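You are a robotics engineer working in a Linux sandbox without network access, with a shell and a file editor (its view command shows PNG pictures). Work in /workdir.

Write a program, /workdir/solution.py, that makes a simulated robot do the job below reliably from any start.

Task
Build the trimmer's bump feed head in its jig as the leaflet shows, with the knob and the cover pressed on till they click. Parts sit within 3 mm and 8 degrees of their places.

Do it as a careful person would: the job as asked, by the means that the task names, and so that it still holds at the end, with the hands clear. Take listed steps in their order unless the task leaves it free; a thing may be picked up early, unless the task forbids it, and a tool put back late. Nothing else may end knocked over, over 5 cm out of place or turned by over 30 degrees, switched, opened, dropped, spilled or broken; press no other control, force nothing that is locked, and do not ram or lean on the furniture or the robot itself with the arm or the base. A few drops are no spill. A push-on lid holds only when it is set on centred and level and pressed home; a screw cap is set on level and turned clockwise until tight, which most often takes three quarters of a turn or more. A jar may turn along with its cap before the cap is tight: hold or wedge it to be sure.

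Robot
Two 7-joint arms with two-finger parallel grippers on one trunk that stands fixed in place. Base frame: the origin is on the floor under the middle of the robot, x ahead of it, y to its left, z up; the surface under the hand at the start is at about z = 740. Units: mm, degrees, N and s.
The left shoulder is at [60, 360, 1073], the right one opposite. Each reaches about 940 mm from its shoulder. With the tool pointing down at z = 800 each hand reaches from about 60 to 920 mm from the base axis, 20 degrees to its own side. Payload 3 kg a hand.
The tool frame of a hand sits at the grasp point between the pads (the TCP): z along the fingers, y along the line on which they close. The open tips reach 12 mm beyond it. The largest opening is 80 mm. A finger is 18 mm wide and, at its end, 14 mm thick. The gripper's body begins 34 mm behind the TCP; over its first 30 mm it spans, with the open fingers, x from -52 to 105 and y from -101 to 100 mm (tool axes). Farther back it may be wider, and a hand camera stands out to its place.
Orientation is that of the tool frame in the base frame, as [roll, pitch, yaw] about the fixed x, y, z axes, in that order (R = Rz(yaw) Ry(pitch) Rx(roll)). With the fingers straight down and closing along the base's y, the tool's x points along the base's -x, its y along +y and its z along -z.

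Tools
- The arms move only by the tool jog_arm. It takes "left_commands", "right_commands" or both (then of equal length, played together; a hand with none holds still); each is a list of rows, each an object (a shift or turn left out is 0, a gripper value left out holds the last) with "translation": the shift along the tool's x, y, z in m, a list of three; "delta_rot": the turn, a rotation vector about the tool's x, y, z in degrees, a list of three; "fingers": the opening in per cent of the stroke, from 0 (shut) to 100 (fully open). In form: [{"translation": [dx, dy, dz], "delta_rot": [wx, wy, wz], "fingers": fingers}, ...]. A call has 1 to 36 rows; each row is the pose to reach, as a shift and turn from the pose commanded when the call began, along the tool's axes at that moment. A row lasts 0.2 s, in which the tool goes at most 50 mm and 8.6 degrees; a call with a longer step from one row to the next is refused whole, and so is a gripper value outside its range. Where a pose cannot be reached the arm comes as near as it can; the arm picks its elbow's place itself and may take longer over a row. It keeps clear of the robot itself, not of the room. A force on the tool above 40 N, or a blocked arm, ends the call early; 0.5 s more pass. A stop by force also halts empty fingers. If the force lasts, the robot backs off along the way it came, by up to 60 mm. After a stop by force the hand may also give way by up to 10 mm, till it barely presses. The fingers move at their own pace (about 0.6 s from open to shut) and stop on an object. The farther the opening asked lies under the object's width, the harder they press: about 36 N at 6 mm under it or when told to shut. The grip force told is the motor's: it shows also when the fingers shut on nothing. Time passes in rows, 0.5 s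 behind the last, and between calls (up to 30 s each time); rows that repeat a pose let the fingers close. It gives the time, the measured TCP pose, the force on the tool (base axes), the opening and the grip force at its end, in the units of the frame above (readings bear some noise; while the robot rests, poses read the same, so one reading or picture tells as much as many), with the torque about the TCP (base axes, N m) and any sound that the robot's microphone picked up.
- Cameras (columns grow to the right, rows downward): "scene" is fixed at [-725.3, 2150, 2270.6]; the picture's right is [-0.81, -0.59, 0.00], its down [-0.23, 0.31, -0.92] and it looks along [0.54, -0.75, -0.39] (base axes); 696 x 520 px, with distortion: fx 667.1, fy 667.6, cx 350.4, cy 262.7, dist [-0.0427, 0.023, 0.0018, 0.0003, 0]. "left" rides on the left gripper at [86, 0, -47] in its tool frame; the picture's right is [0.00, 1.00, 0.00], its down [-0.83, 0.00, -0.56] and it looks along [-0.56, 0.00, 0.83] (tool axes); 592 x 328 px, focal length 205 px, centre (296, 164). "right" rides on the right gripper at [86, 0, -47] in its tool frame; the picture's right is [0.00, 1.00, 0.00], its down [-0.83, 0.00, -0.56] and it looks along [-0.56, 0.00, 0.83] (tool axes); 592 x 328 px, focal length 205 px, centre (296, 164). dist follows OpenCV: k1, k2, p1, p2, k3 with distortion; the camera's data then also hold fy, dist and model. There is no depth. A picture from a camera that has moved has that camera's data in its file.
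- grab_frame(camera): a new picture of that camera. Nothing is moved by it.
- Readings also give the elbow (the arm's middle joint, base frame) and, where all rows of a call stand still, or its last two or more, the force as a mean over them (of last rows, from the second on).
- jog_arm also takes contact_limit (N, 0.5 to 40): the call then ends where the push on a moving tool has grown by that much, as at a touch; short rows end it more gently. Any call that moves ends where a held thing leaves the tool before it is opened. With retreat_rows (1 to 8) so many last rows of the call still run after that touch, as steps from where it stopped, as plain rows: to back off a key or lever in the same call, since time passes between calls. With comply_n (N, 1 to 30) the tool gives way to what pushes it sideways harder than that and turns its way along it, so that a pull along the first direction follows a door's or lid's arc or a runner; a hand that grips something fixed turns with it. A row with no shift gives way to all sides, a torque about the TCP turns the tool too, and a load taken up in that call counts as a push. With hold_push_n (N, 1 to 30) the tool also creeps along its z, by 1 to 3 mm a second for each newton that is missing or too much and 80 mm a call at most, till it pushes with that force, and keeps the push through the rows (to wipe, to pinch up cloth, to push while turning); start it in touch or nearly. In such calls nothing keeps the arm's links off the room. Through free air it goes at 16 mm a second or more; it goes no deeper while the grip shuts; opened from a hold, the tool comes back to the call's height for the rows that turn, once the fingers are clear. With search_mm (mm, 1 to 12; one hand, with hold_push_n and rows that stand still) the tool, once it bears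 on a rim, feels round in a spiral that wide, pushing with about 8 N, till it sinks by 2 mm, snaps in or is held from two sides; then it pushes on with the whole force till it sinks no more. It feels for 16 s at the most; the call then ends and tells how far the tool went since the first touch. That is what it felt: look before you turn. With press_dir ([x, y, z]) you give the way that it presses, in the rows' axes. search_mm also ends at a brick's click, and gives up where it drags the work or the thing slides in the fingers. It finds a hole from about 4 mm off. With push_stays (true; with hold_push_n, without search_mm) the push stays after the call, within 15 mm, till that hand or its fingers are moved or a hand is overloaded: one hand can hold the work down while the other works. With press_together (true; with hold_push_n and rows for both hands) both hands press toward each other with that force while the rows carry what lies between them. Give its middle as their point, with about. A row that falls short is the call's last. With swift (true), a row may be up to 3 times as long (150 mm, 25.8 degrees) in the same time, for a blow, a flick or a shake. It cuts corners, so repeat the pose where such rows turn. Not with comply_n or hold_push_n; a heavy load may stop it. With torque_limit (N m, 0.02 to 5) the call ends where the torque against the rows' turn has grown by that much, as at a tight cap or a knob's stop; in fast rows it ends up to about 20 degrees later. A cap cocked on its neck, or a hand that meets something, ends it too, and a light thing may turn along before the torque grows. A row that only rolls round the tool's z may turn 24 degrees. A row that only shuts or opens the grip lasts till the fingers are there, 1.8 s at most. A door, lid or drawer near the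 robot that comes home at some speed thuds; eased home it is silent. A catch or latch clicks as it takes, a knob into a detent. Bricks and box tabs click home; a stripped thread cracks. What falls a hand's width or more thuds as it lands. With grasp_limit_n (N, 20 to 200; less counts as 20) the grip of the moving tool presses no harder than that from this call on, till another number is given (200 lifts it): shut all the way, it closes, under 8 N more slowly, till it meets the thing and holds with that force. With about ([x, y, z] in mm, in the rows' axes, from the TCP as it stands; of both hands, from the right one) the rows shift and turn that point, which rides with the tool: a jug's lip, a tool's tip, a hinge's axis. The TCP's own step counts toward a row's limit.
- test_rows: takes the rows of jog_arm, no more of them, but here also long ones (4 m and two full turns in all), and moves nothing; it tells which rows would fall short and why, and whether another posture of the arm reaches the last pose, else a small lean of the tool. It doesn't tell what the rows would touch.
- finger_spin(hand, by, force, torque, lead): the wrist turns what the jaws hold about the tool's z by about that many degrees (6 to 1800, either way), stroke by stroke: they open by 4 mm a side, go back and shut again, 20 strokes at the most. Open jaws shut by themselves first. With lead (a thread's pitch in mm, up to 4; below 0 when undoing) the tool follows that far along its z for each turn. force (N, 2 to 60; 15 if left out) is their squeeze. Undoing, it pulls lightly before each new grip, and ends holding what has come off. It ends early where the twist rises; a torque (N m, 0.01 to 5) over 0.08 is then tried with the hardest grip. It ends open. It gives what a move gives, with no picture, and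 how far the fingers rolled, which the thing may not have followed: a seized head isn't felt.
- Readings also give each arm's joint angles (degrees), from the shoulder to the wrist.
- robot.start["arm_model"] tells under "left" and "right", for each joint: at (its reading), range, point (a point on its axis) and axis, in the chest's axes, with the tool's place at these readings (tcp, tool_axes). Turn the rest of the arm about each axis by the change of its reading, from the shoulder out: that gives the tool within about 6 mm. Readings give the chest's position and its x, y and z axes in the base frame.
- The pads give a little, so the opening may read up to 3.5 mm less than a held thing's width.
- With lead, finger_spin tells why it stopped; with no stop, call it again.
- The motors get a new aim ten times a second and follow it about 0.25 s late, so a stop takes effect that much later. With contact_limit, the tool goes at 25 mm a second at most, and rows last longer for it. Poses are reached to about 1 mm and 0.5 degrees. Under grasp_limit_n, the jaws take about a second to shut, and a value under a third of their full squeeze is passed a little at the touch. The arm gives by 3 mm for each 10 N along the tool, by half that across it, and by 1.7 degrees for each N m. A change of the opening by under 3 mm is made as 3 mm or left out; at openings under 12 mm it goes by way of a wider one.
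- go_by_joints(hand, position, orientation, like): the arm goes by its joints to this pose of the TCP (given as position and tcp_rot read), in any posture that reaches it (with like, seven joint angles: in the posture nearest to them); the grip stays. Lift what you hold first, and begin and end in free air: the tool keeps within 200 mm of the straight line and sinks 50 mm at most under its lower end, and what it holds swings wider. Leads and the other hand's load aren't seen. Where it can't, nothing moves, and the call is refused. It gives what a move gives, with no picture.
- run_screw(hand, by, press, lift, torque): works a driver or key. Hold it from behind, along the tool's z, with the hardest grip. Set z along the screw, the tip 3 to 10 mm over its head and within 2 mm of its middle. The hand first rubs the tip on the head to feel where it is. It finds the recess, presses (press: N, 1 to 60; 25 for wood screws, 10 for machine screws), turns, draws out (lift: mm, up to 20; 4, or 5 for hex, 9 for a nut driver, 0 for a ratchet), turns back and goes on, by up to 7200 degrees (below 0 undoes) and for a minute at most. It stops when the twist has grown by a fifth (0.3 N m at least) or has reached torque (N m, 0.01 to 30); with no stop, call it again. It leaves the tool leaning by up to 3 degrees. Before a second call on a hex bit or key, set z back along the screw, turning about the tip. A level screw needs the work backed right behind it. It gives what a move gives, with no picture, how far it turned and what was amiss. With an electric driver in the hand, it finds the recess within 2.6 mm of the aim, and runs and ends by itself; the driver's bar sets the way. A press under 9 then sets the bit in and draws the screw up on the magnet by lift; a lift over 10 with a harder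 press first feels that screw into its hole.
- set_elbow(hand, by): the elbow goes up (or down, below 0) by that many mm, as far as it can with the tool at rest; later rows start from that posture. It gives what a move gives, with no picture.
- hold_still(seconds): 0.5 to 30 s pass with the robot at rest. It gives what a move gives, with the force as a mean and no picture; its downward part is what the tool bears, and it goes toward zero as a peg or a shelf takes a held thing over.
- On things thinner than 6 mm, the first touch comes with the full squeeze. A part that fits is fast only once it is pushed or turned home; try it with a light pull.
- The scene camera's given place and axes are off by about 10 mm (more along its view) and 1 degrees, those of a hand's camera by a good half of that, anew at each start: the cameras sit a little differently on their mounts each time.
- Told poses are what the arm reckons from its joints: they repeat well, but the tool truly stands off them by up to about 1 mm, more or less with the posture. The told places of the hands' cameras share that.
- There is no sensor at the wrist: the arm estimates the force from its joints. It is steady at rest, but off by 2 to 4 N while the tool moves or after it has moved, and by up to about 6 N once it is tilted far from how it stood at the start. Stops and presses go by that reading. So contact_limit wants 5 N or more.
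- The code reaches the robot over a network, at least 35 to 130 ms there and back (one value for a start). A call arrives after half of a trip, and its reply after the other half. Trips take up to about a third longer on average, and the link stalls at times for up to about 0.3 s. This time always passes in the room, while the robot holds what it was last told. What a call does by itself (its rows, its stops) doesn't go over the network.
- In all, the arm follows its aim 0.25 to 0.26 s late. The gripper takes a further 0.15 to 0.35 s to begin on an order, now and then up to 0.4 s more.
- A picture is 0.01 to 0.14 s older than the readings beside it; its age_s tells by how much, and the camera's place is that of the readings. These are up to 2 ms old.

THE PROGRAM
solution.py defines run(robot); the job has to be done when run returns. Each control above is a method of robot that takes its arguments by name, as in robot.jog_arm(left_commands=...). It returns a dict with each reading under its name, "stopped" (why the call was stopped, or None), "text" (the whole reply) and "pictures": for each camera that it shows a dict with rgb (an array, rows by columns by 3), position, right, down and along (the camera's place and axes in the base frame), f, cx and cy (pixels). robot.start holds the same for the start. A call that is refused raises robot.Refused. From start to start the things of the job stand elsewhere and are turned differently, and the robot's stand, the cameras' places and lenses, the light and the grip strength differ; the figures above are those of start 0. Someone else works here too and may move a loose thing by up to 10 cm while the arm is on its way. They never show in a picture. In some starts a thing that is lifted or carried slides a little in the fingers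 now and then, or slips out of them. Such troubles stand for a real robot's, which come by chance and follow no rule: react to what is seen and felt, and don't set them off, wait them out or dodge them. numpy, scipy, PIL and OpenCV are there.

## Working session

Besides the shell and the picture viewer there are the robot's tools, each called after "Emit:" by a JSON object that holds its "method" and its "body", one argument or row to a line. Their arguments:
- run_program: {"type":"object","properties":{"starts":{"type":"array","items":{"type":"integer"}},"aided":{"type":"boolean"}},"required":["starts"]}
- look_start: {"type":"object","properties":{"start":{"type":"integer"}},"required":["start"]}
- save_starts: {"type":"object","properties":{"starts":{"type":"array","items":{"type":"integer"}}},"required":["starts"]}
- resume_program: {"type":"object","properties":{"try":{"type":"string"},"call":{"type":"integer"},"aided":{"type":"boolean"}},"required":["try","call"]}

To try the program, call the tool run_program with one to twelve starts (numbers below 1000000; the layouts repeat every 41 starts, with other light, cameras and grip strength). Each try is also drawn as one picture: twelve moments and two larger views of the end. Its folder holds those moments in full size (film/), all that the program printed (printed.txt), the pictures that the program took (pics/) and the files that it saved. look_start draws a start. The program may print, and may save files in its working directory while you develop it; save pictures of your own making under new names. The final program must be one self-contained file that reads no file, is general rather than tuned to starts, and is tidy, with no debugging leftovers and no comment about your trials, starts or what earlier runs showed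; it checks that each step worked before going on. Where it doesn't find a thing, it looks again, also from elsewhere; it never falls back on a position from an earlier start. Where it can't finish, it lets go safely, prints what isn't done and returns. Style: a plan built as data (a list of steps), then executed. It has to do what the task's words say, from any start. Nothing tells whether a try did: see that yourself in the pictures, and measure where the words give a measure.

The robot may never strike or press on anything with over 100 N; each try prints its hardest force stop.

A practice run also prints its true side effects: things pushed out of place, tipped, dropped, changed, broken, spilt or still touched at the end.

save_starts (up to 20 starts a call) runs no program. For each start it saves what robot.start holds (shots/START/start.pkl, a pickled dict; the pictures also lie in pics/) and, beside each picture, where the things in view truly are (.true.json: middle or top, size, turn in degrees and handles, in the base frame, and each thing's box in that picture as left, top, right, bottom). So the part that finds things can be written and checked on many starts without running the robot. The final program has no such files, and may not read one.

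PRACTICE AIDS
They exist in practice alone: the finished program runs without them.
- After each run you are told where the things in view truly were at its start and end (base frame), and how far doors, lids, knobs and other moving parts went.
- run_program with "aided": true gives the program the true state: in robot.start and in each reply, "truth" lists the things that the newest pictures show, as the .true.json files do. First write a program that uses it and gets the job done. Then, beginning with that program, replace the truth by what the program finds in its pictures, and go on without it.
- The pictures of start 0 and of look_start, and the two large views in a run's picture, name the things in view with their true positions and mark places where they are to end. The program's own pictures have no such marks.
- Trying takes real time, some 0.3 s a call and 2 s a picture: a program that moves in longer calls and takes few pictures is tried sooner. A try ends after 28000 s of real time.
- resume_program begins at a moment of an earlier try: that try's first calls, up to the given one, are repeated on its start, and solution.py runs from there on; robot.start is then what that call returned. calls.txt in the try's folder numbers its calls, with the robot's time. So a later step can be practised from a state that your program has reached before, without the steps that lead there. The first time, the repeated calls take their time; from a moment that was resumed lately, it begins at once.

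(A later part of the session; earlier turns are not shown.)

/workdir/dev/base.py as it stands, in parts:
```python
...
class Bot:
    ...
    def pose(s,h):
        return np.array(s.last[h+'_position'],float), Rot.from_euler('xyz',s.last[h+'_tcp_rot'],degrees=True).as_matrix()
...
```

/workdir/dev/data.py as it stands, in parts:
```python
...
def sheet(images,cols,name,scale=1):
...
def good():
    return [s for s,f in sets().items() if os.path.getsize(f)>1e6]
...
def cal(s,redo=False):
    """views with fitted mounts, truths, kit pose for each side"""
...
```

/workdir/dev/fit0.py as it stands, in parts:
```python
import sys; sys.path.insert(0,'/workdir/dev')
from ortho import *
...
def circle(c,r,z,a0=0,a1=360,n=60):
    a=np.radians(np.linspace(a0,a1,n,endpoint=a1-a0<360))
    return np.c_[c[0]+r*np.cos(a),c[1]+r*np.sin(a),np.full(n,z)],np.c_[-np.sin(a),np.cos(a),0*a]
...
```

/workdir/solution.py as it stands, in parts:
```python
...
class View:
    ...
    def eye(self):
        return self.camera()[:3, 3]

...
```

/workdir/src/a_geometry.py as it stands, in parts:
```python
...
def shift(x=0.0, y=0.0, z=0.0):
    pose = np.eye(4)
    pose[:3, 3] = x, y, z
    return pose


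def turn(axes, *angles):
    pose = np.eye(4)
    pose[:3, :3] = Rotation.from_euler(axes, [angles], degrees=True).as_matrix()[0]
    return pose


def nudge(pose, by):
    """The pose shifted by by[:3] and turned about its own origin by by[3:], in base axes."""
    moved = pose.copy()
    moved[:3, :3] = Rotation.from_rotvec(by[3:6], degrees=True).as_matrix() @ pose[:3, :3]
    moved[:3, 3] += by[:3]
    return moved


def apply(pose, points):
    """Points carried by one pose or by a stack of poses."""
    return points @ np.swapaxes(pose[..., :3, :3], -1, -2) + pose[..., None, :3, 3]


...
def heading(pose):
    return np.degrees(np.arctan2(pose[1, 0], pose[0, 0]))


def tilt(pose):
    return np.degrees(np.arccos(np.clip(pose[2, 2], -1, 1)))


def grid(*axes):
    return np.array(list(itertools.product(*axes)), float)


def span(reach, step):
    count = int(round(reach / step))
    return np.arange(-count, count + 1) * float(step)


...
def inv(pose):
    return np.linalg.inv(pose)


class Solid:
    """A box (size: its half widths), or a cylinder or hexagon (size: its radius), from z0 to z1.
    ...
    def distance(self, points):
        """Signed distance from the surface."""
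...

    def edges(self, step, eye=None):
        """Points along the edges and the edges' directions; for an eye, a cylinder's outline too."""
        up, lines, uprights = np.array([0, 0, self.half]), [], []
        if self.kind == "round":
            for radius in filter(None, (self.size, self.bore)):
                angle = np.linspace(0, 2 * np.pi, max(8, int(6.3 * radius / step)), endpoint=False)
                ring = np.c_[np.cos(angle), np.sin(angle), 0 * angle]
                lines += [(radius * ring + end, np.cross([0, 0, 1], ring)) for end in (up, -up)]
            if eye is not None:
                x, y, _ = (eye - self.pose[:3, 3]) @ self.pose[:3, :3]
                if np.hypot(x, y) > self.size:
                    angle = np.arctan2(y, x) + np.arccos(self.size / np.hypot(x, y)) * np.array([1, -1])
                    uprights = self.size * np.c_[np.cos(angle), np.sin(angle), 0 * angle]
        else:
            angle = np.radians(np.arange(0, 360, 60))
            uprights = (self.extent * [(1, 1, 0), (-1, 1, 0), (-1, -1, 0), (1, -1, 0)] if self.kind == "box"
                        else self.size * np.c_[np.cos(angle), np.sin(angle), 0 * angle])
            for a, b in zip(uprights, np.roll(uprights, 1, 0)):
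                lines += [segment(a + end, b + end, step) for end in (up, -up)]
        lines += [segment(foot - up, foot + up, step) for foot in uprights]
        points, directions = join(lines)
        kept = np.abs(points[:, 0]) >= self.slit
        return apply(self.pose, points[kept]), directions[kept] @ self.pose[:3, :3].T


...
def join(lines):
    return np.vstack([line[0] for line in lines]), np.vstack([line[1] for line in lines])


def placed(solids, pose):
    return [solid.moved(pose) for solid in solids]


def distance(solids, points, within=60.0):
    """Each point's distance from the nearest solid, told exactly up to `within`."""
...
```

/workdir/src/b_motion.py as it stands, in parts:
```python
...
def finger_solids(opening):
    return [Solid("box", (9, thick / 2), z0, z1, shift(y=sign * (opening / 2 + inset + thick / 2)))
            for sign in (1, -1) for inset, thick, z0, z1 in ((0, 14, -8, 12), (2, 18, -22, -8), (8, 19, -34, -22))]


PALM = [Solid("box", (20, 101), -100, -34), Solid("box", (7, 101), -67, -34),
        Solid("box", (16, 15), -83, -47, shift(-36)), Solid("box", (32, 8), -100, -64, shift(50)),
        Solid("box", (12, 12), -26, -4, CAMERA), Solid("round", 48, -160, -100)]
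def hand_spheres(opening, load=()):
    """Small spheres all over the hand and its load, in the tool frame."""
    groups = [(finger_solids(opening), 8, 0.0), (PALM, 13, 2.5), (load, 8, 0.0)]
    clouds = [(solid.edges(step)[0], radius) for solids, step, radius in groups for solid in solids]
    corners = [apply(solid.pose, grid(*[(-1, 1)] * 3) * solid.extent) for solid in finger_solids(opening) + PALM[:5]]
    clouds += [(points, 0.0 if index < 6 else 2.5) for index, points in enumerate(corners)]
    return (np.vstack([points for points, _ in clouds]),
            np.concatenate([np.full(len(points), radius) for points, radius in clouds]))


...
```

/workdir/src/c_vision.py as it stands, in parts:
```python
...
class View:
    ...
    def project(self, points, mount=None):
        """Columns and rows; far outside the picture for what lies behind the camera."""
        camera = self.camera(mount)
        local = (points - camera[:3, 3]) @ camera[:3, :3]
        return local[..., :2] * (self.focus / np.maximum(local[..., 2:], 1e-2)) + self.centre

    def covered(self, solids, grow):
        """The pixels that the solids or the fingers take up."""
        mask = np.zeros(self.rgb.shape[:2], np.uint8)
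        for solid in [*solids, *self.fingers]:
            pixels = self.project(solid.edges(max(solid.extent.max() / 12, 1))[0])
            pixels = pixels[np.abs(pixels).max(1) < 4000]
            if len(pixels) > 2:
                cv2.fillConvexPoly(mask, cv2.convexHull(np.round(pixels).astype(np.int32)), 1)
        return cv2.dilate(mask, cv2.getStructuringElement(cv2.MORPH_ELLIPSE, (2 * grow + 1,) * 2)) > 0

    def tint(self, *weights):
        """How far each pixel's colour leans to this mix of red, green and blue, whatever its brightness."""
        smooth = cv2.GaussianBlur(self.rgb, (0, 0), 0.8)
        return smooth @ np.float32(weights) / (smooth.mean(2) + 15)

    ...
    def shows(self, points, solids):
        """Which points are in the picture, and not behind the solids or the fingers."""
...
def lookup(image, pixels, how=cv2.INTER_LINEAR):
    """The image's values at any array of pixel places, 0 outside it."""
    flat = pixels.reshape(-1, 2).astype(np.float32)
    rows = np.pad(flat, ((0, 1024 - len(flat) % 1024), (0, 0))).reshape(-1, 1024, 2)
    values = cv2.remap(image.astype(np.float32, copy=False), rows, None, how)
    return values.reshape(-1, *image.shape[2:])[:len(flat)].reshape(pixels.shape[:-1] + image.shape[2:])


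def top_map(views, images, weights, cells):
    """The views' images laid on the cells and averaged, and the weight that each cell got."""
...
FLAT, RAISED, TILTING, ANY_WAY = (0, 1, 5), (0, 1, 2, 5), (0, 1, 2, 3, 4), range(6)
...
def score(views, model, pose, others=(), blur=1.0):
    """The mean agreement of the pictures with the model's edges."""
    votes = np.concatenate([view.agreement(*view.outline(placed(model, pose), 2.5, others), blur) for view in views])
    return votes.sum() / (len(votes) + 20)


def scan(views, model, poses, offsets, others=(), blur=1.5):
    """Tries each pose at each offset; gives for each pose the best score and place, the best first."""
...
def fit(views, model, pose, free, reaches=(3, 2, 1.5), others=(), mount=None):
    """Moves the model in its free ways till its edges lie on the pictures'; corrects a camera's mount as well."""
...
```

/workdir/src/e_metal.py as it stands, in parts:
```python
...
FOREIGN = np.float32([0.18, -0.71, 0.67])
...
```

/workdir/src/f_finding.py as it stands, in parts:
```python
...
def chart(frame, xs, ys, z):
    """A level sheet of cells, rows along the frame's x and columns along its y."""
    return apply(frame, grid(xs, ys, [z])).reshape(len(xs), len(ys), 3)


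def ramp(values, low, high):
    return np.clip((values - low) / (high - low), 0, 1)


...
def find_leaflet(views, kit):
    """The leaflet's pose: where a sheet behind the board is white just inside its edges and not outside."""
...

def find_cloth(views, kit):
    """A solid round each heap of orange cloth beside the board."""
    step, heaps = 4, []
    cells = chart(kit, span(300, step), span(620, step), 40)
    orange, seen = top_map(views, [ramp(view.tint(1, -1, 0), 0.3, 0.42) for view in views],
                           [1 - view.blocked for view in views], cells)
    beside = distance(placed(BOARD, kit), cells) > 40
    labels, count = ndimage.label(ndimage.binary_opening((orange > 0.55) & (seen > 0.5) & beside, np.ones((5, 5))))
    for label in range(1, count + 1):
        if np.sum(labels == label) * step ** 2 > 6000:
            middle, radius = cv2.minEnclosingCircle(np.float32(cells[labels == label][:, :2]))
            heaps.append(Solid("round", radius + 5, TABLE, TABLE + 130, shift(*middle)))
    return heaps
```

View /workdir/pics/a.png

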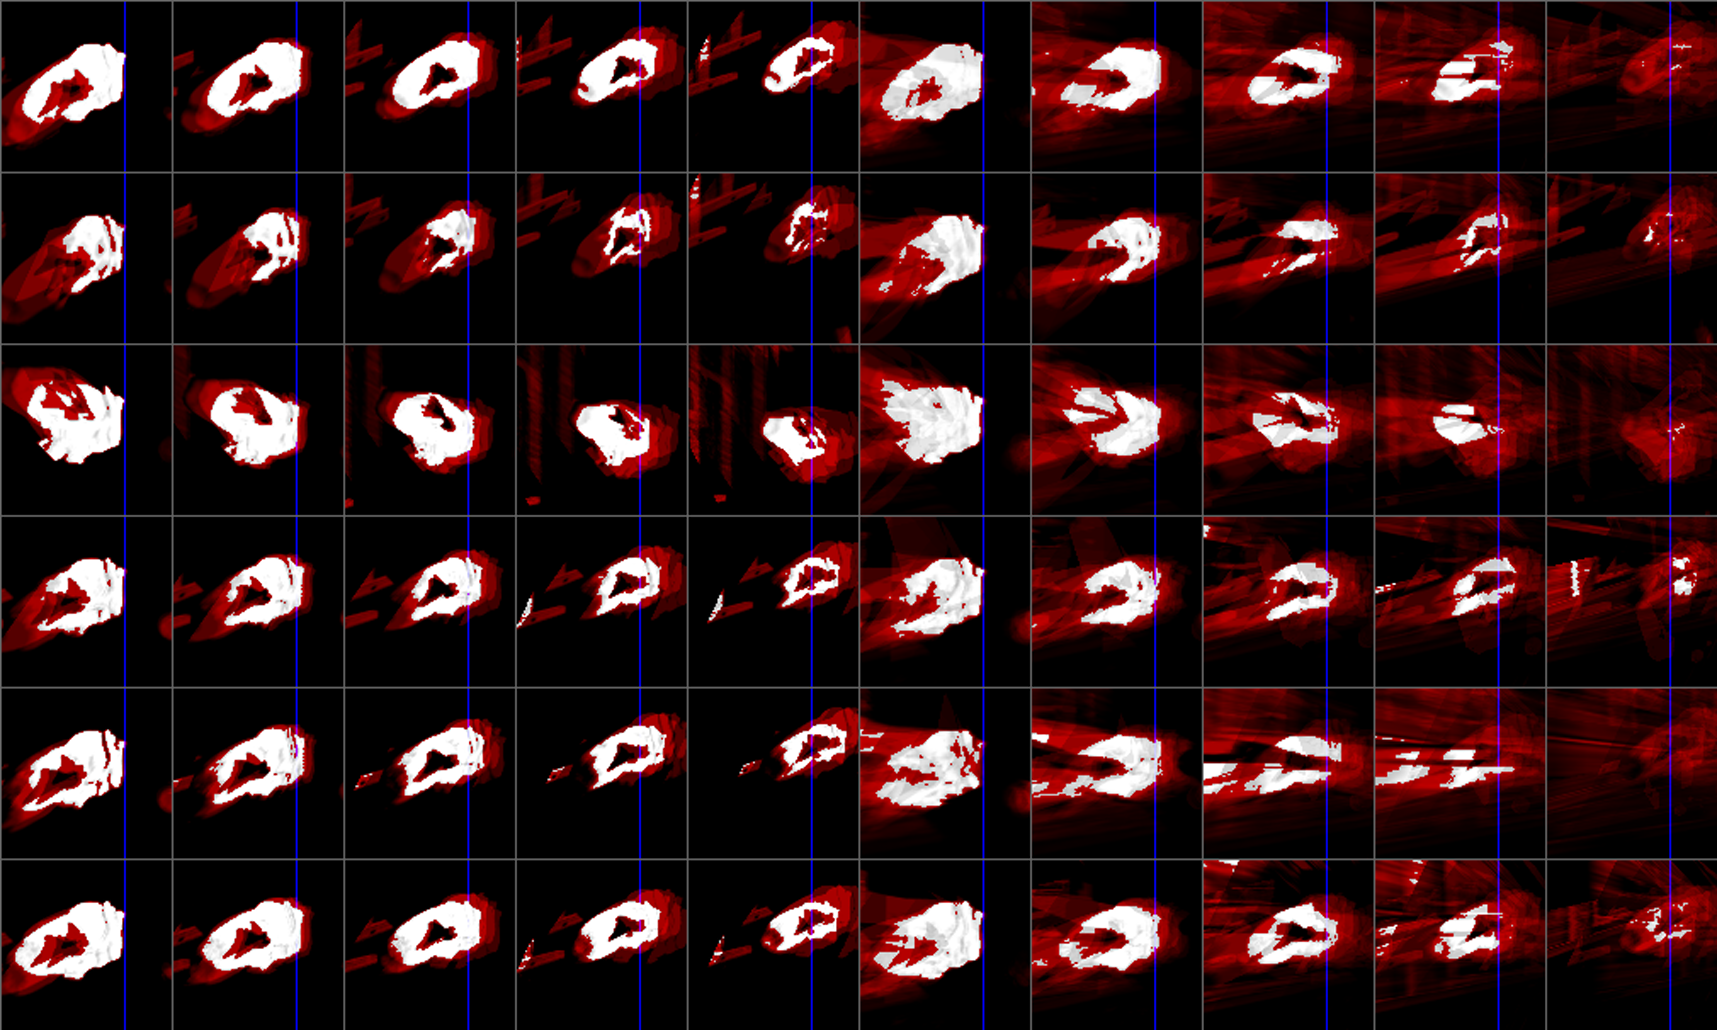

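```bash
cd /workdir && python3 - <<'E'
p='src/f_finding.py'; t=open(p).read()
t=t[:t.index('def find_cloth')]+'''def find_cloth(views, kit):
    """Stepped solids round each heap of orange cloth beside the board."""
    step, heaps = 4, []
    cells = chart(np.eye(4), span(300, step), span(600, step), 10)
    orange, _ = top_map(views, [ramp(view.tint(1, 0, -1), 0.55, 0.7) for view in views],
                        [1 - view.blocked for view in views], apply(kit, cells))
    labels, count = ndimage.label(ndimage.binary_opening((orange > 0.6) & (distance(BOARD, cells) > 30), np.ones((4, 4))))
    for label in range(1, count + 1):
        foot = cells[labels == label][:, :2]
        if len(foot) * step ** 2 > 5000:
            middle, half = (foot.max(0) + foot.min(0)) / 2, np.ptp(foot, axis=0) / 2
            heaps += [Solid("box", np.maximum(half - inset, 50), 0, height, kit @ shift(*middle))
                      for inset, height in ((0, 65), (25, 100), (45, 132))]
    return heaps
'''
open(p,'w').write(t)
E
cat > dev/t_find3.py <<'E'
from data import *
from f_finding import *
for s in sorted(good()):
    V,T=cal(s); ov=[v for v in V if v.tag=='over']; vs=[v for v in V if v.tag in('over','survey','housing')]
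    f=lambda a:[np.r_[c-h.size,c+h.size].round() for h in a[::3] for c in [apply(inv(T['kit']),h.pose[None,:3,3])[0,:2]]]
    print(s,f(find_cloth(ov,T['kit'])),f(find_cloth(vs,T['kit'])))
E
cd dev && python3 t_find3.py | grep -v ^kit | sed 's/array//g'
cat > /tmp/v6.py <<'E'
import sys; sys.path.insert(0,'/workdir/dev')
from data import *
from f_finding import *
ims=[]
for s in map(int,sys.argv[1:]):
    V,T=cal(s); k=T['kit']; vs=[v for v in V if v.tag in('over','survey','housing')]
    lp=find_leaflet(vs,k); known=placed(HOUSING[:1],k)+placed(LEAFLET,lp)
    W=[(~v.covered(known,3)).astype(np.float32) for v in vs]
    F=[ramp(v.tint(*FOREIGN),0.02,0.1) for v in vs]
    row=[]
    for z in (6,18,32):
        cells=chart(k,span(220,2),span(340,2),z)
        ww=[w*(0.15 if v.tag=='over' else 1) for w,v in zip(W,vs)]
        o,seen=top_map(vs,F,ww,cells)
        im=(np.dstack([o,o,np.maximum(o,0.4*(seen<1.2))])*255).astype(np.uint8)
        for n,t in T.items():
            if n[:4] in('bolt','eyel','spri'):
                c=apply(inv(k),np.array([t['centre']]))[0]; cv2.circle(im,(int(c[1]/2+170),int(c[0]/2+110)),14,(0,255,0),1)
        ims.append(im)
sheet(ims,3,'a',1.6)
E
python3 /tmp/v6.py 123 127 134 141 156
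```

```text
123 [([ -96., -564.,  100., -312.])] [([ -96., -600.,   88., -312.])]
124 [([ -96., -468.,   84., -312.])] [([ -96., -596.,  100., -312.])]
125 [([ -96., -568.,  104., -312.])] [([ -96., -568.,   96., -312.])]
127 [([-132., -572.,   80., -312.])] [([-132., -592.,   80., -312.])]
128 [([ -96., -532.,   88., -312.])] [([ -96., -536.,   80., -308.])]
130 [([ -96., -584.,  120., -308.])] [([ -96., -580.,  104., -308.])]
131 [([ -96., -512.,   76., -312.])] [([-100., -516.,   80., -312.])]
132 [([-100., -532.,   88., -312.])] [([-100., -544.,   88., -312.])]
133 [([ -96., -572.,  112., -312.])] [([ -96., -576.,  100., -312.])]
134 [([ -96., -572.,  104., -308.])] [([ -96., -584.,   92., -308.])]
135 [([ -96., -568.,   96., -312.])] [([-100., -572.,   96., -312.])]
138 [([ -96., -572.,  108., -312.])] [([ -96., -564.,  100., -312.])]
141 [([ -96., -540.,   84., -312.])] [([ -96., -572.,  100., -312.])]
142 [([-100., -508.,   80., -312.])] [([-100., -600.,   96., -312.])]
143 [([-160., -584.,   80., -312.])] [([-160., -600.,   80., -312.])]
144 [([ -96., -512.,   84., -312.])] [([-100., -600.,   96., -312.])]
148 [([ -96., -556.,   88., -312.])] [([ -96., -556.,   88., -312.])]
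151 [([ -96., -588.,  120., -312.])] [([-100., -572.,   80., -312.])]
153 [([ -96., -564.,  104., -312.])] [([-100., -600.,   84., -316.])]
156 [([-100., -580.,  116., -312.])] [([ -96., -600.,  104., -308.])]
157 [([-116., -568.,   80., -312.])] [([-128., -576.,   80., -312.])]
161 [([-100., -568.,   96., -312.])] [([-100., -568.,   84., -312.])]
leaflet 0.76
leaflet 0.54
leaflet 0.68
leaflet 0.48
leaflet 0.68
```

View /workdir/pics/a.png

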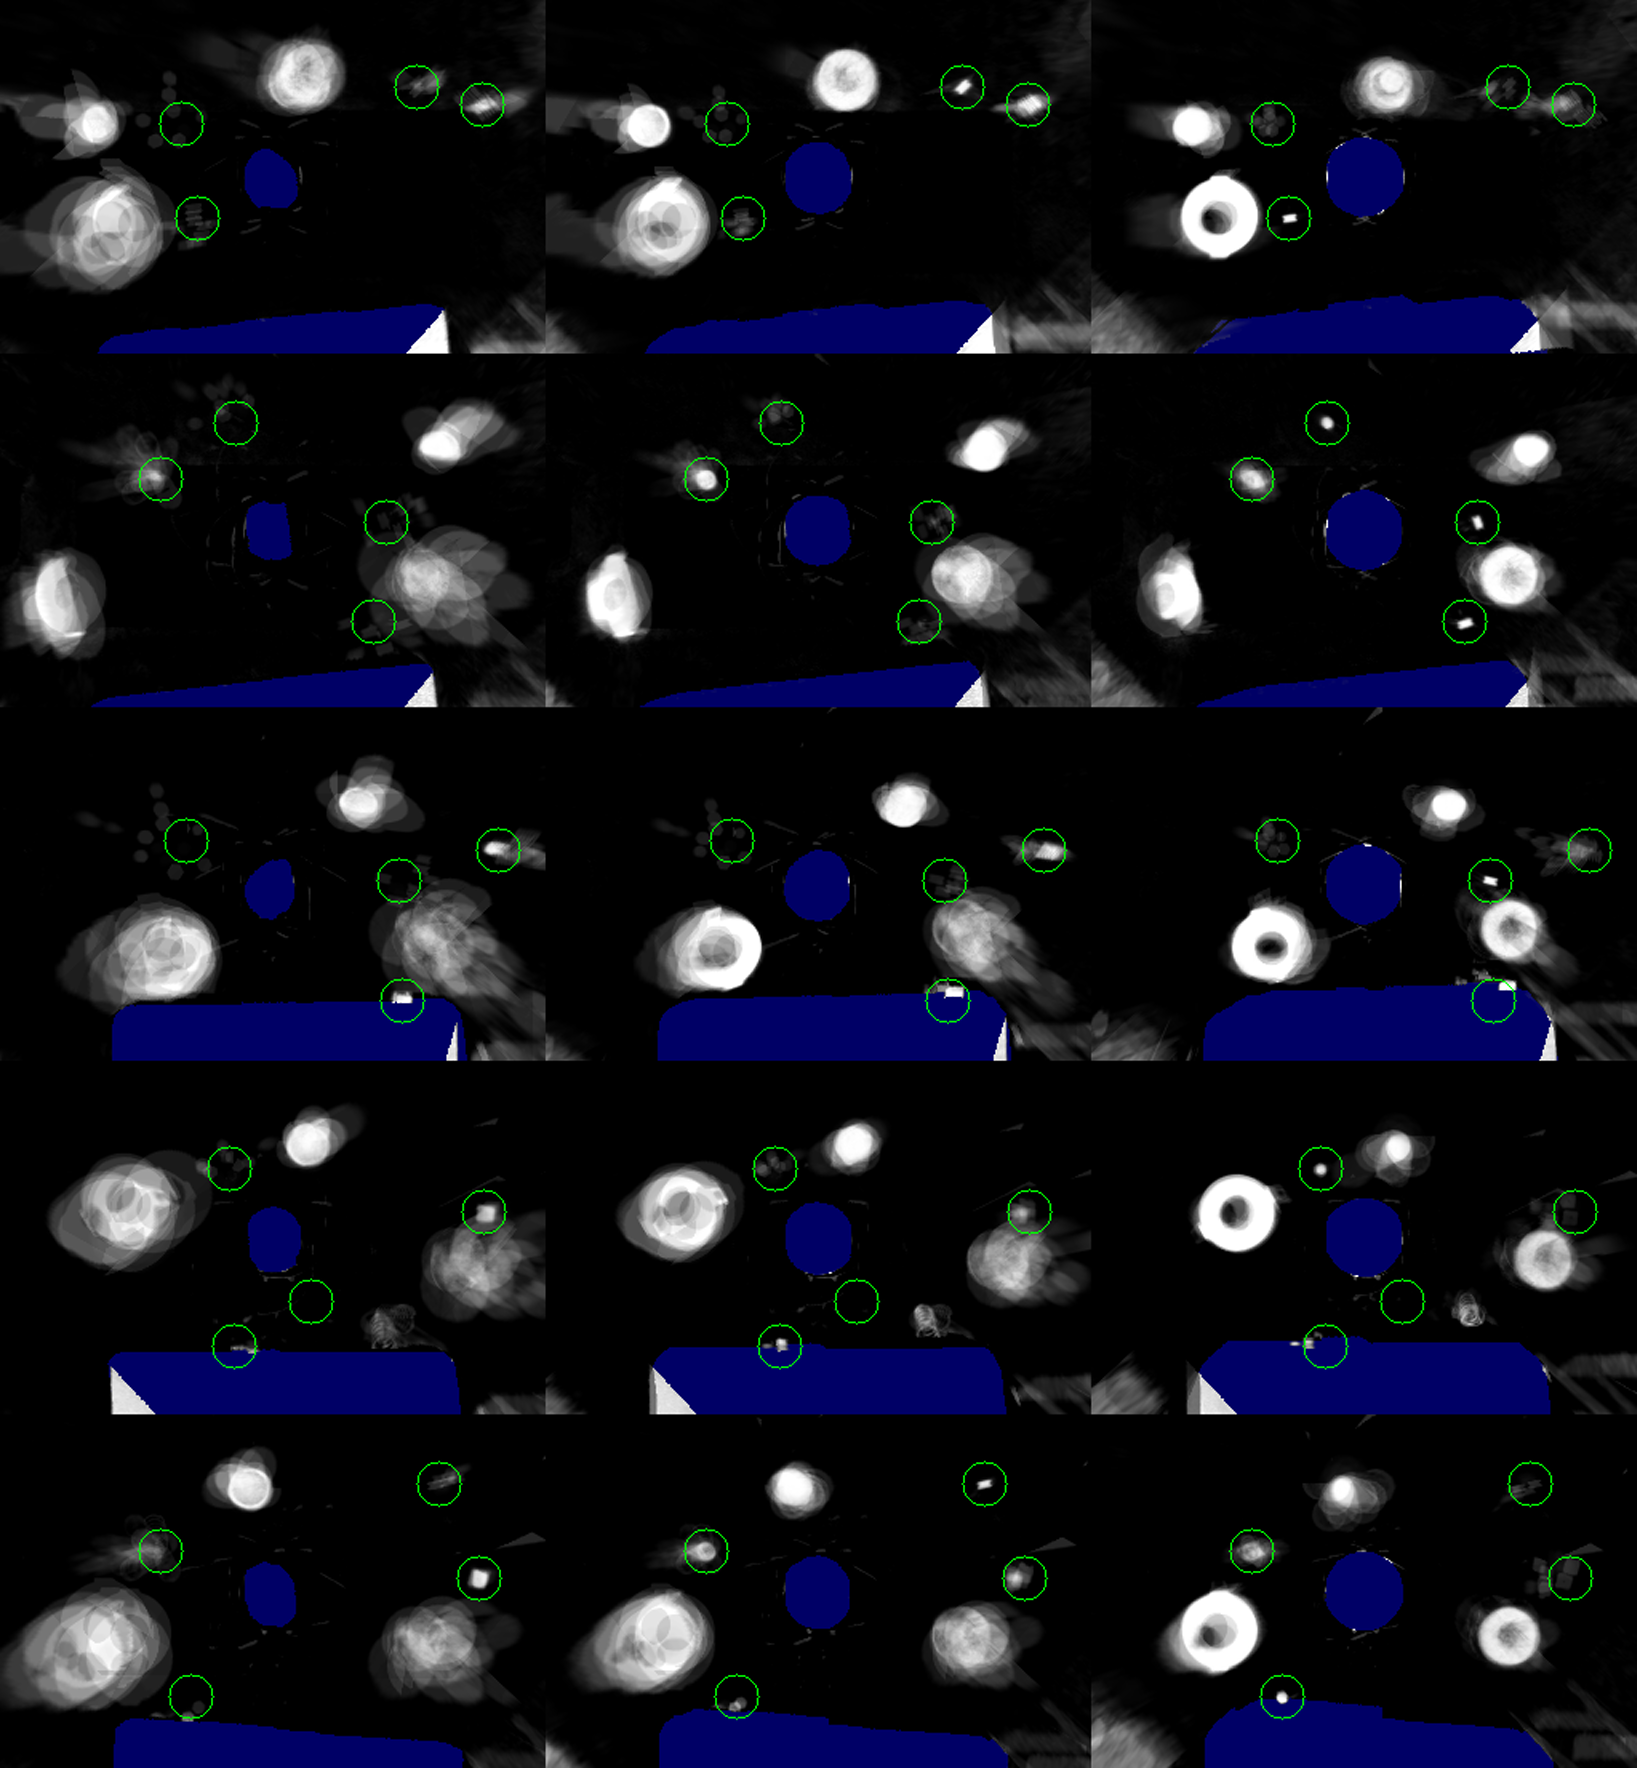

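```bash
cd /workdir && python3 - <<'E'
p='src/a_geometry.py'; t=open(p).read()
t=t.replace('''    def edges(self, step, eye=None):''','''    def corners(self):
        return apply(self.pose, grid(*[(-1, 1)] * 3) * self.extent)

    def edges(self, step, eye=None):''')
open(p,'w').write(t)
p='src/b_motion.py'; t=open(p).read()
t=t.replace('''    corners = [apply(solid.pose, grid(*[(-1, 1)] * 3) * solid.extent) for solid in finger_solids(opening) + PALM[:5]]
    clouds += [(points, 0.0 if index < 6 else 2.5) for index, points in enumerate(corners)]
''','''    clouds += [(solid.corners(), radius) for solids, _, radius in groups for solid in solids if solid.kind == "box"]
''')
open(p,'w').write(t)
p='src/c_vision.py'; t=open(p).read()
t=t.replace('''            pixels = self.project(solid.edges(max(solid.extent.max() / 12, 1))[0])
''','''            points = solid.edges(max(solid.extent.max() / 12, 1))[0]
            pixels = self.project(np.vstack([points, solid.corners()]) if solid.kind == "box" else points)
''')
open(p,'w').write(t)
E
cat > src/g_parts.py <<'E'
from f_finding import *  # DEV


# ---------------------------------------------------------------- finding the parts

def foreignness(view):
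    return ramp(view.tint(*FOREIGN), 0.02, 0.1)


def purpleness(view):
    return ramp(view.tint(*FOREIGN), 0.24, 0.34)


def layers(views, paint, known, kit, heights, step):
    """Cells in level layers over the work place, and how surely the views show this paint in each."""
    cells = np.array([chart(kit, span(250, step), span(370, step), z) for z in heights])
    total = count = 0
    for view in views:
        free, pixels = ~view.covered(known, 3), view.project(cells)
        weight = np.minimum(260 / np.linalg.norm(cells - view.eye(), axis=-1), 1.2) ** 2
        total, count = total + weight * lookup(paint(view) * free, pixels), count + weight * lookup(free, pixels)
    return cells, np.float32(total / (count + 0.4))


def spot_large(views, kind, known, kit):
    """Where a disc of this part's size and colour is, and how well it stands out."""
    step = 3
    cells, maps = layers(views, kind.paint, known, kit, range(14, 58, 6), step)
    radius = np.linalg.norm(chart(np.eye(4), span(66, step), span(66, step), 0), axis=2)
    inside = (radius >= kind.disc[0]) & (radius < kind.disc[1])
    rim = (radius > kind.disc[1] + 6) & (radius < kind.disc[1] + 18)
    match = np.array([cv2.filter2D(layer, -1, np.float32(inside / inside.sum() - rim / rim.sum())) for layer in maps])
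    return match.max(), cells.reshape(-1, 3)[match.argmax()]


def spot_small(views, known, kit):
    """The places where something small shines, the clearest first."""
    step, spots = 2, []
    cells, maps = layers(views, foreignness, known, kit, range(4, 56, 4), step)
    match = ndimage.gaussian_filter(maps, (0, 1.5, 1.5)) - 0.8 * ndimage.uniform_filter(maps, (0, 25, 25))
    while match.max() > 0.12 and len(spots) < 8:
        spots.append((match.max(), cells.reshape(-1, 3)[match.argmax()]))
        match[np.linalg.norm((cells - spots[-1][1])[..., :2], axis=-1) < 21] = 0
    return spots


def measure_large(views, kind, spot, others):
    """How well the part fits near the spot, and its pose; it may lean on something."""
    body = [solid for solid in kind.model if solid.kind == "round"]
    leans = [np.zeros(3)] + [size * turn("z", way)[:3, 0] for size in (10, 20) for way in range(0, 360, 600 // size)]
    poses = [nudge(shift(*spot), np.r_[0, 0, 0, lean]) for lean in leans]
    tries = scan(views, body, poses, grid(span(9, 3), span(9, 3), np.arange(-15, 7, 3)), others, 2.0)[:3]
    tries = [fit(views, body, pose, TILTING, (4, 3, 2), others) for _, pose in tries]
    pose = max(tries, key=lambda pose: score(views, body, pose, others))
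    if kind.period:
        poses = [pose @ turn("z", yaw) for yaw in range(0, kind.period, 6)]
        pose = scan(views, kind.model, poses, np.zeros((1, 3)), others, 1.0)[0][1]
    pose = fit(views, kind.model, pose, ANY_WAY if kind.period else TILTING, (2.5, 1.5), others)
    return score(views, kind.model, pose, others), pose
E
cat > dev/t_parts.py <<'E'
from data import *
from g_parts import *
from types import SimpleNamespace as N
K=dict(cover=N(model=COVER,paint=purpleness,disc=(25,45),period=180),spool=N(model=SPOOL,paint=foreignness,disc=(0,34),period=0),knob=N(model=KNOB,paint=foreignness,disc=(0,20),period=0))
def ttilt(p): return round(tilt(p))
for s in sorted(good()):
    V,T=cal(s); k=T['kit']; vs=[v for v in V if v.tag in('over','survey','housing')]; t0=time.time()
    lp=find_leaflet(vs,k); cloth=find_cloth(vs,k); known=placed(HOUSING,k)+placed(LEAFLET,lp)+cloth[:1]
    line=''
    for n,kind in K.items():
        m,c=spot_large(vs,kind,known,k); t=T[n]
        near=sorted(vs,key=lambda v:np.linalg.norm(v.eye()-c)+1000*(not v.shows(c[None],known)[0]))[:5]
        q,p=measure_large(near,kind,c,known+placed(BOARD+FIXTURES,k))
        known+=placed(kind.model,p)
        line+=f" | {n} {m:.2f} {(c-t['centre']).round()} q{q:.2f} {(p[:3,3]-t['centre']).round()} t{ttilt(p)}/{t['tilt']}"+(f" y{(heading(p)-t['yaw'])%180-90:.0f}" if n=='cover' else '')
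    print(s,line)
    sp=spot_small(vs,known,k); sm=[n for n in T if n[:4] in('bolt','eyel','spri')]; out=[]
    for m,c in sp:
        d=[np.linalg.norm((c-T[n]['centre'])[:2]) for n in sm]; i=int(np.argmin(d))
        out.append(f"{m:.2f} "+(f"{sm[i]} d{d[i]:.0f} z{c[2]-T[sm[i]]['foot_top_z'][1]:.0f}" if d[i]<15 else f"?{apply(inv(k),c[None])[0].round()}"))
    print('     ',' | '.join(out),round(time.time()-t0,1))
E
cd dev && python3 t_parts.py | grep -v ^leaflet
```

```text
123  | cover 0.76 [1. 0. 3.] q0.52 [-0. -0.  1.] t0/0 y0 | spool 0.82 [-1.  0.  2.] q0.50 [-0.  1.  0.] t0/0 | knob 0.76 [ 0. -1. 11.] q0.55 [-0. -0.  0.] t1/0
      0.80 bolt d1 z2 | 0.76 eyelet0 d1 z0 | 0.75 eyelet1 d2 z-2 | 0.65 spring d7 z-7 | 0.50 ?[198. 214.  40.] | 0.43 ?[212. 198.  32.] | 0.40 ?[176. 214.   8.] | 0.40 ?[226. 182.  24.] 8.3
124  | cover 0.53 [1. 0. 3.] q0.50 [-1.  0.  1.] t1/0 y0 | spool 0.60 [-125. -397.   -2.] q0.19 [-124. -393.   -3.] t8/17 | knob 0.45 [-61.  78. -13.] q0.12 [-51.  71. -11.] t22/0
      0.57 bolt d8 z-2 | 0.56 eyelet1 d1 z0 | 0.51 eyelet0 d0 z0 | 0.45 ?[ 76. 270.  40.] | 0.45 ?[ 88. 240.  36.] | 0.42 ?[ 68. 232.  40.] | 0.42 ?[ 96. 262.  28.] | 0.40 ?[ 44. 274.  24.] 8.6
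125  | cover 0.71 [1. 0. 3.] q0.52 [-0.  0.  1.] t1/0 y24 | spool 0.66 [0. 0. 6.] q0.50 [ 0. -0.  1.] t12/13 | knob 0.77 [63. 55. 13.] q0.53 [60. 55.  8.] t18/0
      0.79 bolt d1 z2 | 0.70 eyelet0 d2 z2 | 0.58 spring d2 z-11 | 0.58 ?[   6. -176.   24.] | 0.57 eyelet1 d1 z0 | 0.51 ?[200. 214.  36.] | 0.49 ?[  22. -194.    4.] | 0.43 ?[214. 198.  28.] 8.0
127  | cover 0.52 [ 1.  0. -2.] q0.47 [0. 2. 0.] t19/19 y-77 | spool 0.79 [1. 0. 6.] q0.57 [-0.  1.  1.] t1/0 | knob 0.72 [-1. -2.  5.] q0.40 [-2. -1. -1.] t16/18
      0.75 bolt d1 z0 | 0.74 eyelet1 d1 z0 | 0.70 eyelet0 d0 z0 | 0.66 spring d6 z-12 | 0.48 ?[  34. -254.   12.] | 0.47 ?[ 130. -238.   12.] | 0.47 ?[196. 200.  16.] | 0.41 ?[232. 200.  52.] 8.1
128  | cover 0.48 [-1.  0.  5.] q0.50 [1. 1. 0.] t11/11 y-80 | spool 0.64 [-220. -172.  -14.] q0.21 [-215. -169.  -12.] t21/17 | knob 0.42 [221. 158.  31.] q0.25 [214. 166.  27.] t25/0
      0.79 eyelet0 d1 z-1 | 0.73 bolt d1 z2 | 0.66 eyelet1 d1 z0 | 0.63 ?[ 86. 282.  20.] | 0.53 ?[108. 282.  28.] | 0.51 ?[128. 248.  32.] | 0.51 spring d1 z-17 | 0.48 ?[  24. -260.    8.] 8.2
130  | cover 0.65 [1. 1. 3.] q0.47 [1. 1. 1.] t11/11 y-78 | spool 0.58 [0. 1. 4.] q0.49 [1. 0. 1.] t16/16 | knob 0.78 [-1.  0. 11.] q0.49 [-0.  1.  0.] t0/0
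      0.76 bolt d2 z2 | 0.74 eyelet1 d1 z-2 | 0.70 eyelet0 d1 z0 | 0.69 ?[ -24. -152.   24.] | 0.67 spring d6 z-22 | 0.54 ?[ -26. -178.    8.] | 0.52 ?[ 226. -200.   52.] | 0.50 ?[ 204. -200.   20.] 8.1
131  | cover 0.55 [0. 0. 6.] q0.48 [-0. -1.  1.] t9/8 y87 | spool 0.59 [  63. -319.   -3.] q0.19 [  73. -319.  -12.] t4/19 | knob 0.49 [-60. 302.  17.] q0.20 [-71. 309.  14.] t22/0
      0.73 eyelet1 d2 z0 | 0.72 eyelet0 d2 z2 | 0.71 bolt d6 z-8 | 0.63 ?[ 28. 276.  20.] | 0.60 ?[ -32. -178.   12.] | 0.58 spring d9 z-14 | 0.56 ?[ 190. -190.   16.] | 0.56 ?[ 54. 276.  32.] 8.9
132  | cover 0.66 [0. 0. 6.] q0.46 [-1.  0.  1.] t9/8 y-28 | spool 0.74 [ 58. -69.  14.] q0.51 [ 58. -69.   9.] t12/0 | knob 0.77 [0. 1. 4.] q0.42 [ 0.  1. -0.] t19/20
      0.76 bolt d2 z2 | 0.74 eyelet1 d2 z0 | 0.68 ?[   6. -194.   20.] | 0.61 ?[ 194. -194.    4.] | 0.57 spring d8 z-16 | 0.47 ?[  16. -216.    8.] | 0.45 ?[204. 230.  32.] | 0.41 ?[160.  58.  52.] 8.9
133  | cover 0.67 [-2.  2.  6.] q0.46 [0. 1. 1.] t3/3 y53 | spool 0.76 [-1. -2.  6.] q0.50 [-0. -1.  0.] t1/0 | knob 0.76 [ 1. -1.  7.] q0.48 [-0. -0.  1.] t1/0
      0.78 eyelet1 d2 z-1 | 0.75 bolt d9 z-2 | 0.73 eyelet0 d1 z0 | 0.53 spring d7 z-8 | 0.51 bolt d13 z-6 | 0.44 ?[ -38. -252.   12.] | 0.35 ?[ 106. -210.   16.] | 0.30 ?[208. 224.  16.] 8.5
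134  | cover 0.62 [-2. -2.  3.] q0.51 [-1. -0. -0.] t10/11 y-59 | spool 0.72 [-1.  0.  6.] q0.55 [-0.  0.  0.] t1/0 | knob 0.78 [0. 2. 5.] q0.45 [0. 1. 0.] t19/20
      0.76 bolt d2 z-2 | 0.75 eyelet1 d0 z0 | 0.71 spring d3 z-1 | 0.67 eyelet0 d8 z3 | 0.66 ?[  38. -138.   24.] | 0.59 ?[126. 180.  36.] | 0.57 ?[  60. -132.    4.] | 0.50 ?[204. 234.  44.] 8.4
135  | cover 0.52 [1. 0. 4.] q0.48 [-1. -0. -0.] t3/2 y-80 | spool 0.61 [-1. -3.  6.] q0.53 [0. 0. 0.] t1/0 | knob 0.78 [ 48. -31.  13.] q0.50 [ 48. -32.   9.] t23/0
      0.58 ?[ -24. -140.   16.] | 0.54 bolt d0 z-2 | 0.47 eyelet0 d0 z0 | 0.42 spring d8 z-14 | 0.41 eyelet1 d2 z0 | 0.38 spring d13 z-14 | 0.37 ?[ -32. -224.   20.] | 0.30 ?[ 210. -176.   52.] 8.4
138  | cover 0.76 [1. 0. 3.] q0.52 [0. 0. 2.] t1/0 y60 | spool 0.77 [-1. -3.  6.] q0.55 [ 1. -1.  1.] t2/0 | knob 0.81 [3. 1. 5.] q0.44 [ 0. -0.  0.] t19/20
      0.75 bolt d1 z0 | 0.72 eyelet1 d2 z2 | 0.68 eyelet0 d2 z2 | 0.54 spring d5 z-11 | 0.54 ?[   6. -176.   24.] | 0.51 ?[ 218. -200.   48.] | 0.49 ?[208. 228.  36.] | 0.46 ?[ 240. -194.   24.] 8.4
141  | cover 0.53 [1. 1. 5.] q0.37 [ 1. -1. -1.] t1/0 y51 | spool 0.67 [-1. -2.  6.] q0.49 [2. 0. 1.] t0/0 | knob 0.78 [0. 1. 7.] q0.46 [2. 0. 0.] t0/0
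      0.72 eyelet1 d5 z3 | 0.69 bolt d1 z0 | 0.55 ?[ -46. -118.   20.] | 0.51 ?[-10. 210.  48.] | 0.47 ?[ 208. -192.   52.] | 0.45 ?[ 180. -198.   12.] | 0.43 ?[ 222. -170.   36.] | 0.43 ?[ 96. 126.  28.] 8.1
142  | cover 0.54 [ 1. -3.  3.] q0.48 [ 0. -2.  1.] t0/0 y24 | spool 0.72 [-1.  0.  2.] q0.56 [-1. -0.  0.] t0/0 | knob 0.80 [ 0. -2. 11.] q0.53 [ 0. -2.  1.] t1/0
      0.77 eyelet0 d3 z-1 | 0.73 bolt d1 z-2 | 0.72 eyelet1 d2 z-1 | 0.62 ?[   6. -178.   24.] | 0.60 ?[-114.  150.   48.] | 0.50 spring d7 z-20 | 0.46 ?[  24. -190.   12.] | 0.29 ?[-110.  128.   28.] 8.0
143  | cover 0.66 [-1.  0.  3.] q0.46 [ 0. -2.  0.] t1/0 y24 | spool 0.80 [-2.  0.  6.] q0.47 [0. 0. 2.] t1/0 | knob 0.75 [-4. -1. 11.] q0.39 [ 1. -1.  1.] t18/18
      0.79 eyelet0 d4 z3 | 0.78 bolt d1 z0 | 0.68 eyelet1 d1 z0 | 0.60 ?[ 48. -66.  32.] | 0.46 ?[   4. -174.   20.] | 0.46 ?[ 48. -88.  20.] | 0.33 ?[-74. 154.  28.] | 0.31 ?[-110.  176.    4.] 8.0
144  | cover 0.56 [ 1. -3.  3.] q0.40 [-0.  0.  1.] t1/0 y-24 | spool 0.62 [-1.  1.  2.] q0.55 [-1.  1.  1.] t0/0 | knob 0.79 [-1.  0. 11.] q0.50 [-1. -1.  1.] t0/0
      0.61 eyelet0 d1 z2 | 0.61 bolt d1 z-2 | 0.51 spring d1 z-7 | 0.50 ?[   4. -188.   24.] | 0.49 eyelet1 d0 z0 | 0.32 ?[166. 272.  12.] | 0.29 ?[  98. -190.    4.] | 0.26 ?[  98. -168.   28.] 8.0
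148  | cover 0.74 [1. 0. 3.] q0.44 [-1.  1. -1.] t0/0 y54 | spool 0.65 [-175. -360.  -15.] q0.18 [-173. -360.  -15.] t20/18 | knob 0.51 [ -1. 240.  -8.] q0.08 [  2. 246. -23.] t21/20
      0.73 bolt d11 z-10 | 0.70 eyelet1 d1 z0 | 0.69 eyelet0 d1 z0 | 0.59 ?[   6. -178.   20.] | 0.59 spring d6 z2 | 0.55 ?[  20. -198.    8.] | 0.51 ?[ 228. -196.   44.] | 0.50 ?[138. -48.  52.] 7.5
151  | cover 0.63 [-1.  1.  6.] q0.49 [-1.  0.  1.] t9/8 y-73 | spool 0.72 [-1.  0.  6.] q0.55 [1. 1. 1.] t0/0 | knob 0.77 [-1.  3. -2.] q0.48 [-0.  0.  1.] t22/23
      0.78 bolt d2 z0 | 0.69 eyelet1 d0 z2 | 0.68 eyelet0 d0 z2 | 0.60 ?[ -50. -160.   20.] | 0.54 spring d2 z-28 | 0.45 ?[ -60. -180.   12.] | 0.44 ?[ 218. -198.   52.] | 0.43 ?[192. 224.  32.] 7.5
153  | cover 0.62 [-1.  0.  5.] q0.46 [-0. -2.  0.] t1/0 y39 | spool 0.77 [1. 1. 2.] q0.55 [-0.  1.  0.] t0/0 | knob 0.80 [ 0.  0. 11.] q0.49 [-0. -2. -0.] t0/0
      0.77 bolt d0 z0 | 0.70 eyelet0 d1 z-2 | 0.67 eyelet1 d1 z0 | 0.66 spring d4 z-9 | 0.55 ?[  18. -234.   16.] | 0.53 ?[ 250. -214.   28.] | 0.48 ?[ -66. -208.   16.] | 0.45 ?[214. 212.  48.] 7.4
156  | cover 0.55 [ 1. -3.  3.] q0.49 [-1. -0.  1.] t1/0 y0 | spool 0.75 [-1. -3.  6.] q0.56 [ 0. -1.  1.] t1/0 | knob 0.76 [ 0. -1. 13.] q0.44 [-0. -1.  0.] t1/0
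      0.76 eyelet1 d6 z3 | 0.68 bolt d1 z0 | 0.65 eyelet0 d1 z-2 | 0.55 spring d6 z-16 | 0.34 ?[ 110. -100.   52.] | 0.31 ?[ 156. -106.    8.] | 0.27 ?[ -48. -124.   32.] | 0.26 ?[ 206. -370.   24.] 7.5
157  | cover 0.65 [0. 0. 6.] q0.50 [1. 1. 1.] t8/8 y70 | spool 0.76 [1. 0. 6.] q0.58 [-0.  1.  0.] t1/0 | knob 0.74 [-1.  6.  5.] q0.52 [0. 2. 0.] t0/0
      0.78 bolt d1 z2 | 0.73 eyelet0 d4 z-1 | 0.72 eyelet1 d5 z-1 | 0.65 spring d6 z-28 | 0.64 ?[ -36. -180.   24.] | 0.48 ?[154. 182.  52.] | 0.45 ?[ -44. -200.   12.] | 0.41 ?[180. 226.  12.] 7.8
161  | cover 0.76 [ 1. -3.  3.] q0.55 [-1. -2.  1.] t0/0 y-0 | spool 0.65 [1. 0. 9.] q0.48 [-0.  1. -0.] t18/19 | knob 0.77 [-1. -4.  5.] q0.56 [-1. -1. -1.] t1/0
      0.76 bolt d1 z0 | 0.75 eyelet0 d1 z0 | 0.74 eyelet1 d0 z-2 | 0.54 spring d9 z-12 | 0.45 ?[ 236. -198.   44.] | 0.38 ?[ 214. -200.   20.] | 0.37 spring d12 z-16 | 0.36 ?[ 250. -182.    4.] 7.7
```

```bash
cd /workdir/dev; cat > /tmp/v7.py <<'E'
import sys; sys.path.insert(0,'/workdir/dev')
from data import *
from g_parts import *
ims=[]
for s in (123,138,141):
    V,T=cal(s); k=T['kit']; vs=[v for v in V if v.tag in('over','survey','housing')]
    lp=find_leaflet(vs,k); known=placed(LEAFLET,lp)
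    pts=apply(lp,grid([20,50],[-205,205],[20]))
    r=[]
    for v in vs:
        m=v.covered(known,3); r.append((lookup(foreignness(v)*~m,v.project(pts)).sum(),v,m))
    for _,v,m in sorted(r,key=lambda x:-x[0])[:3]:
        im=v.rgb.copy(); im[m]=im[m]*[1,.6,.6]; ims.append(np.clip(im,0,255).astype(np.uint8))
sheet(ims,3,'a',1)
E
python3 /tmp/v7.py
```

```text
leaflet 0.76
leaflet 0.64
leaflet 0.48
```

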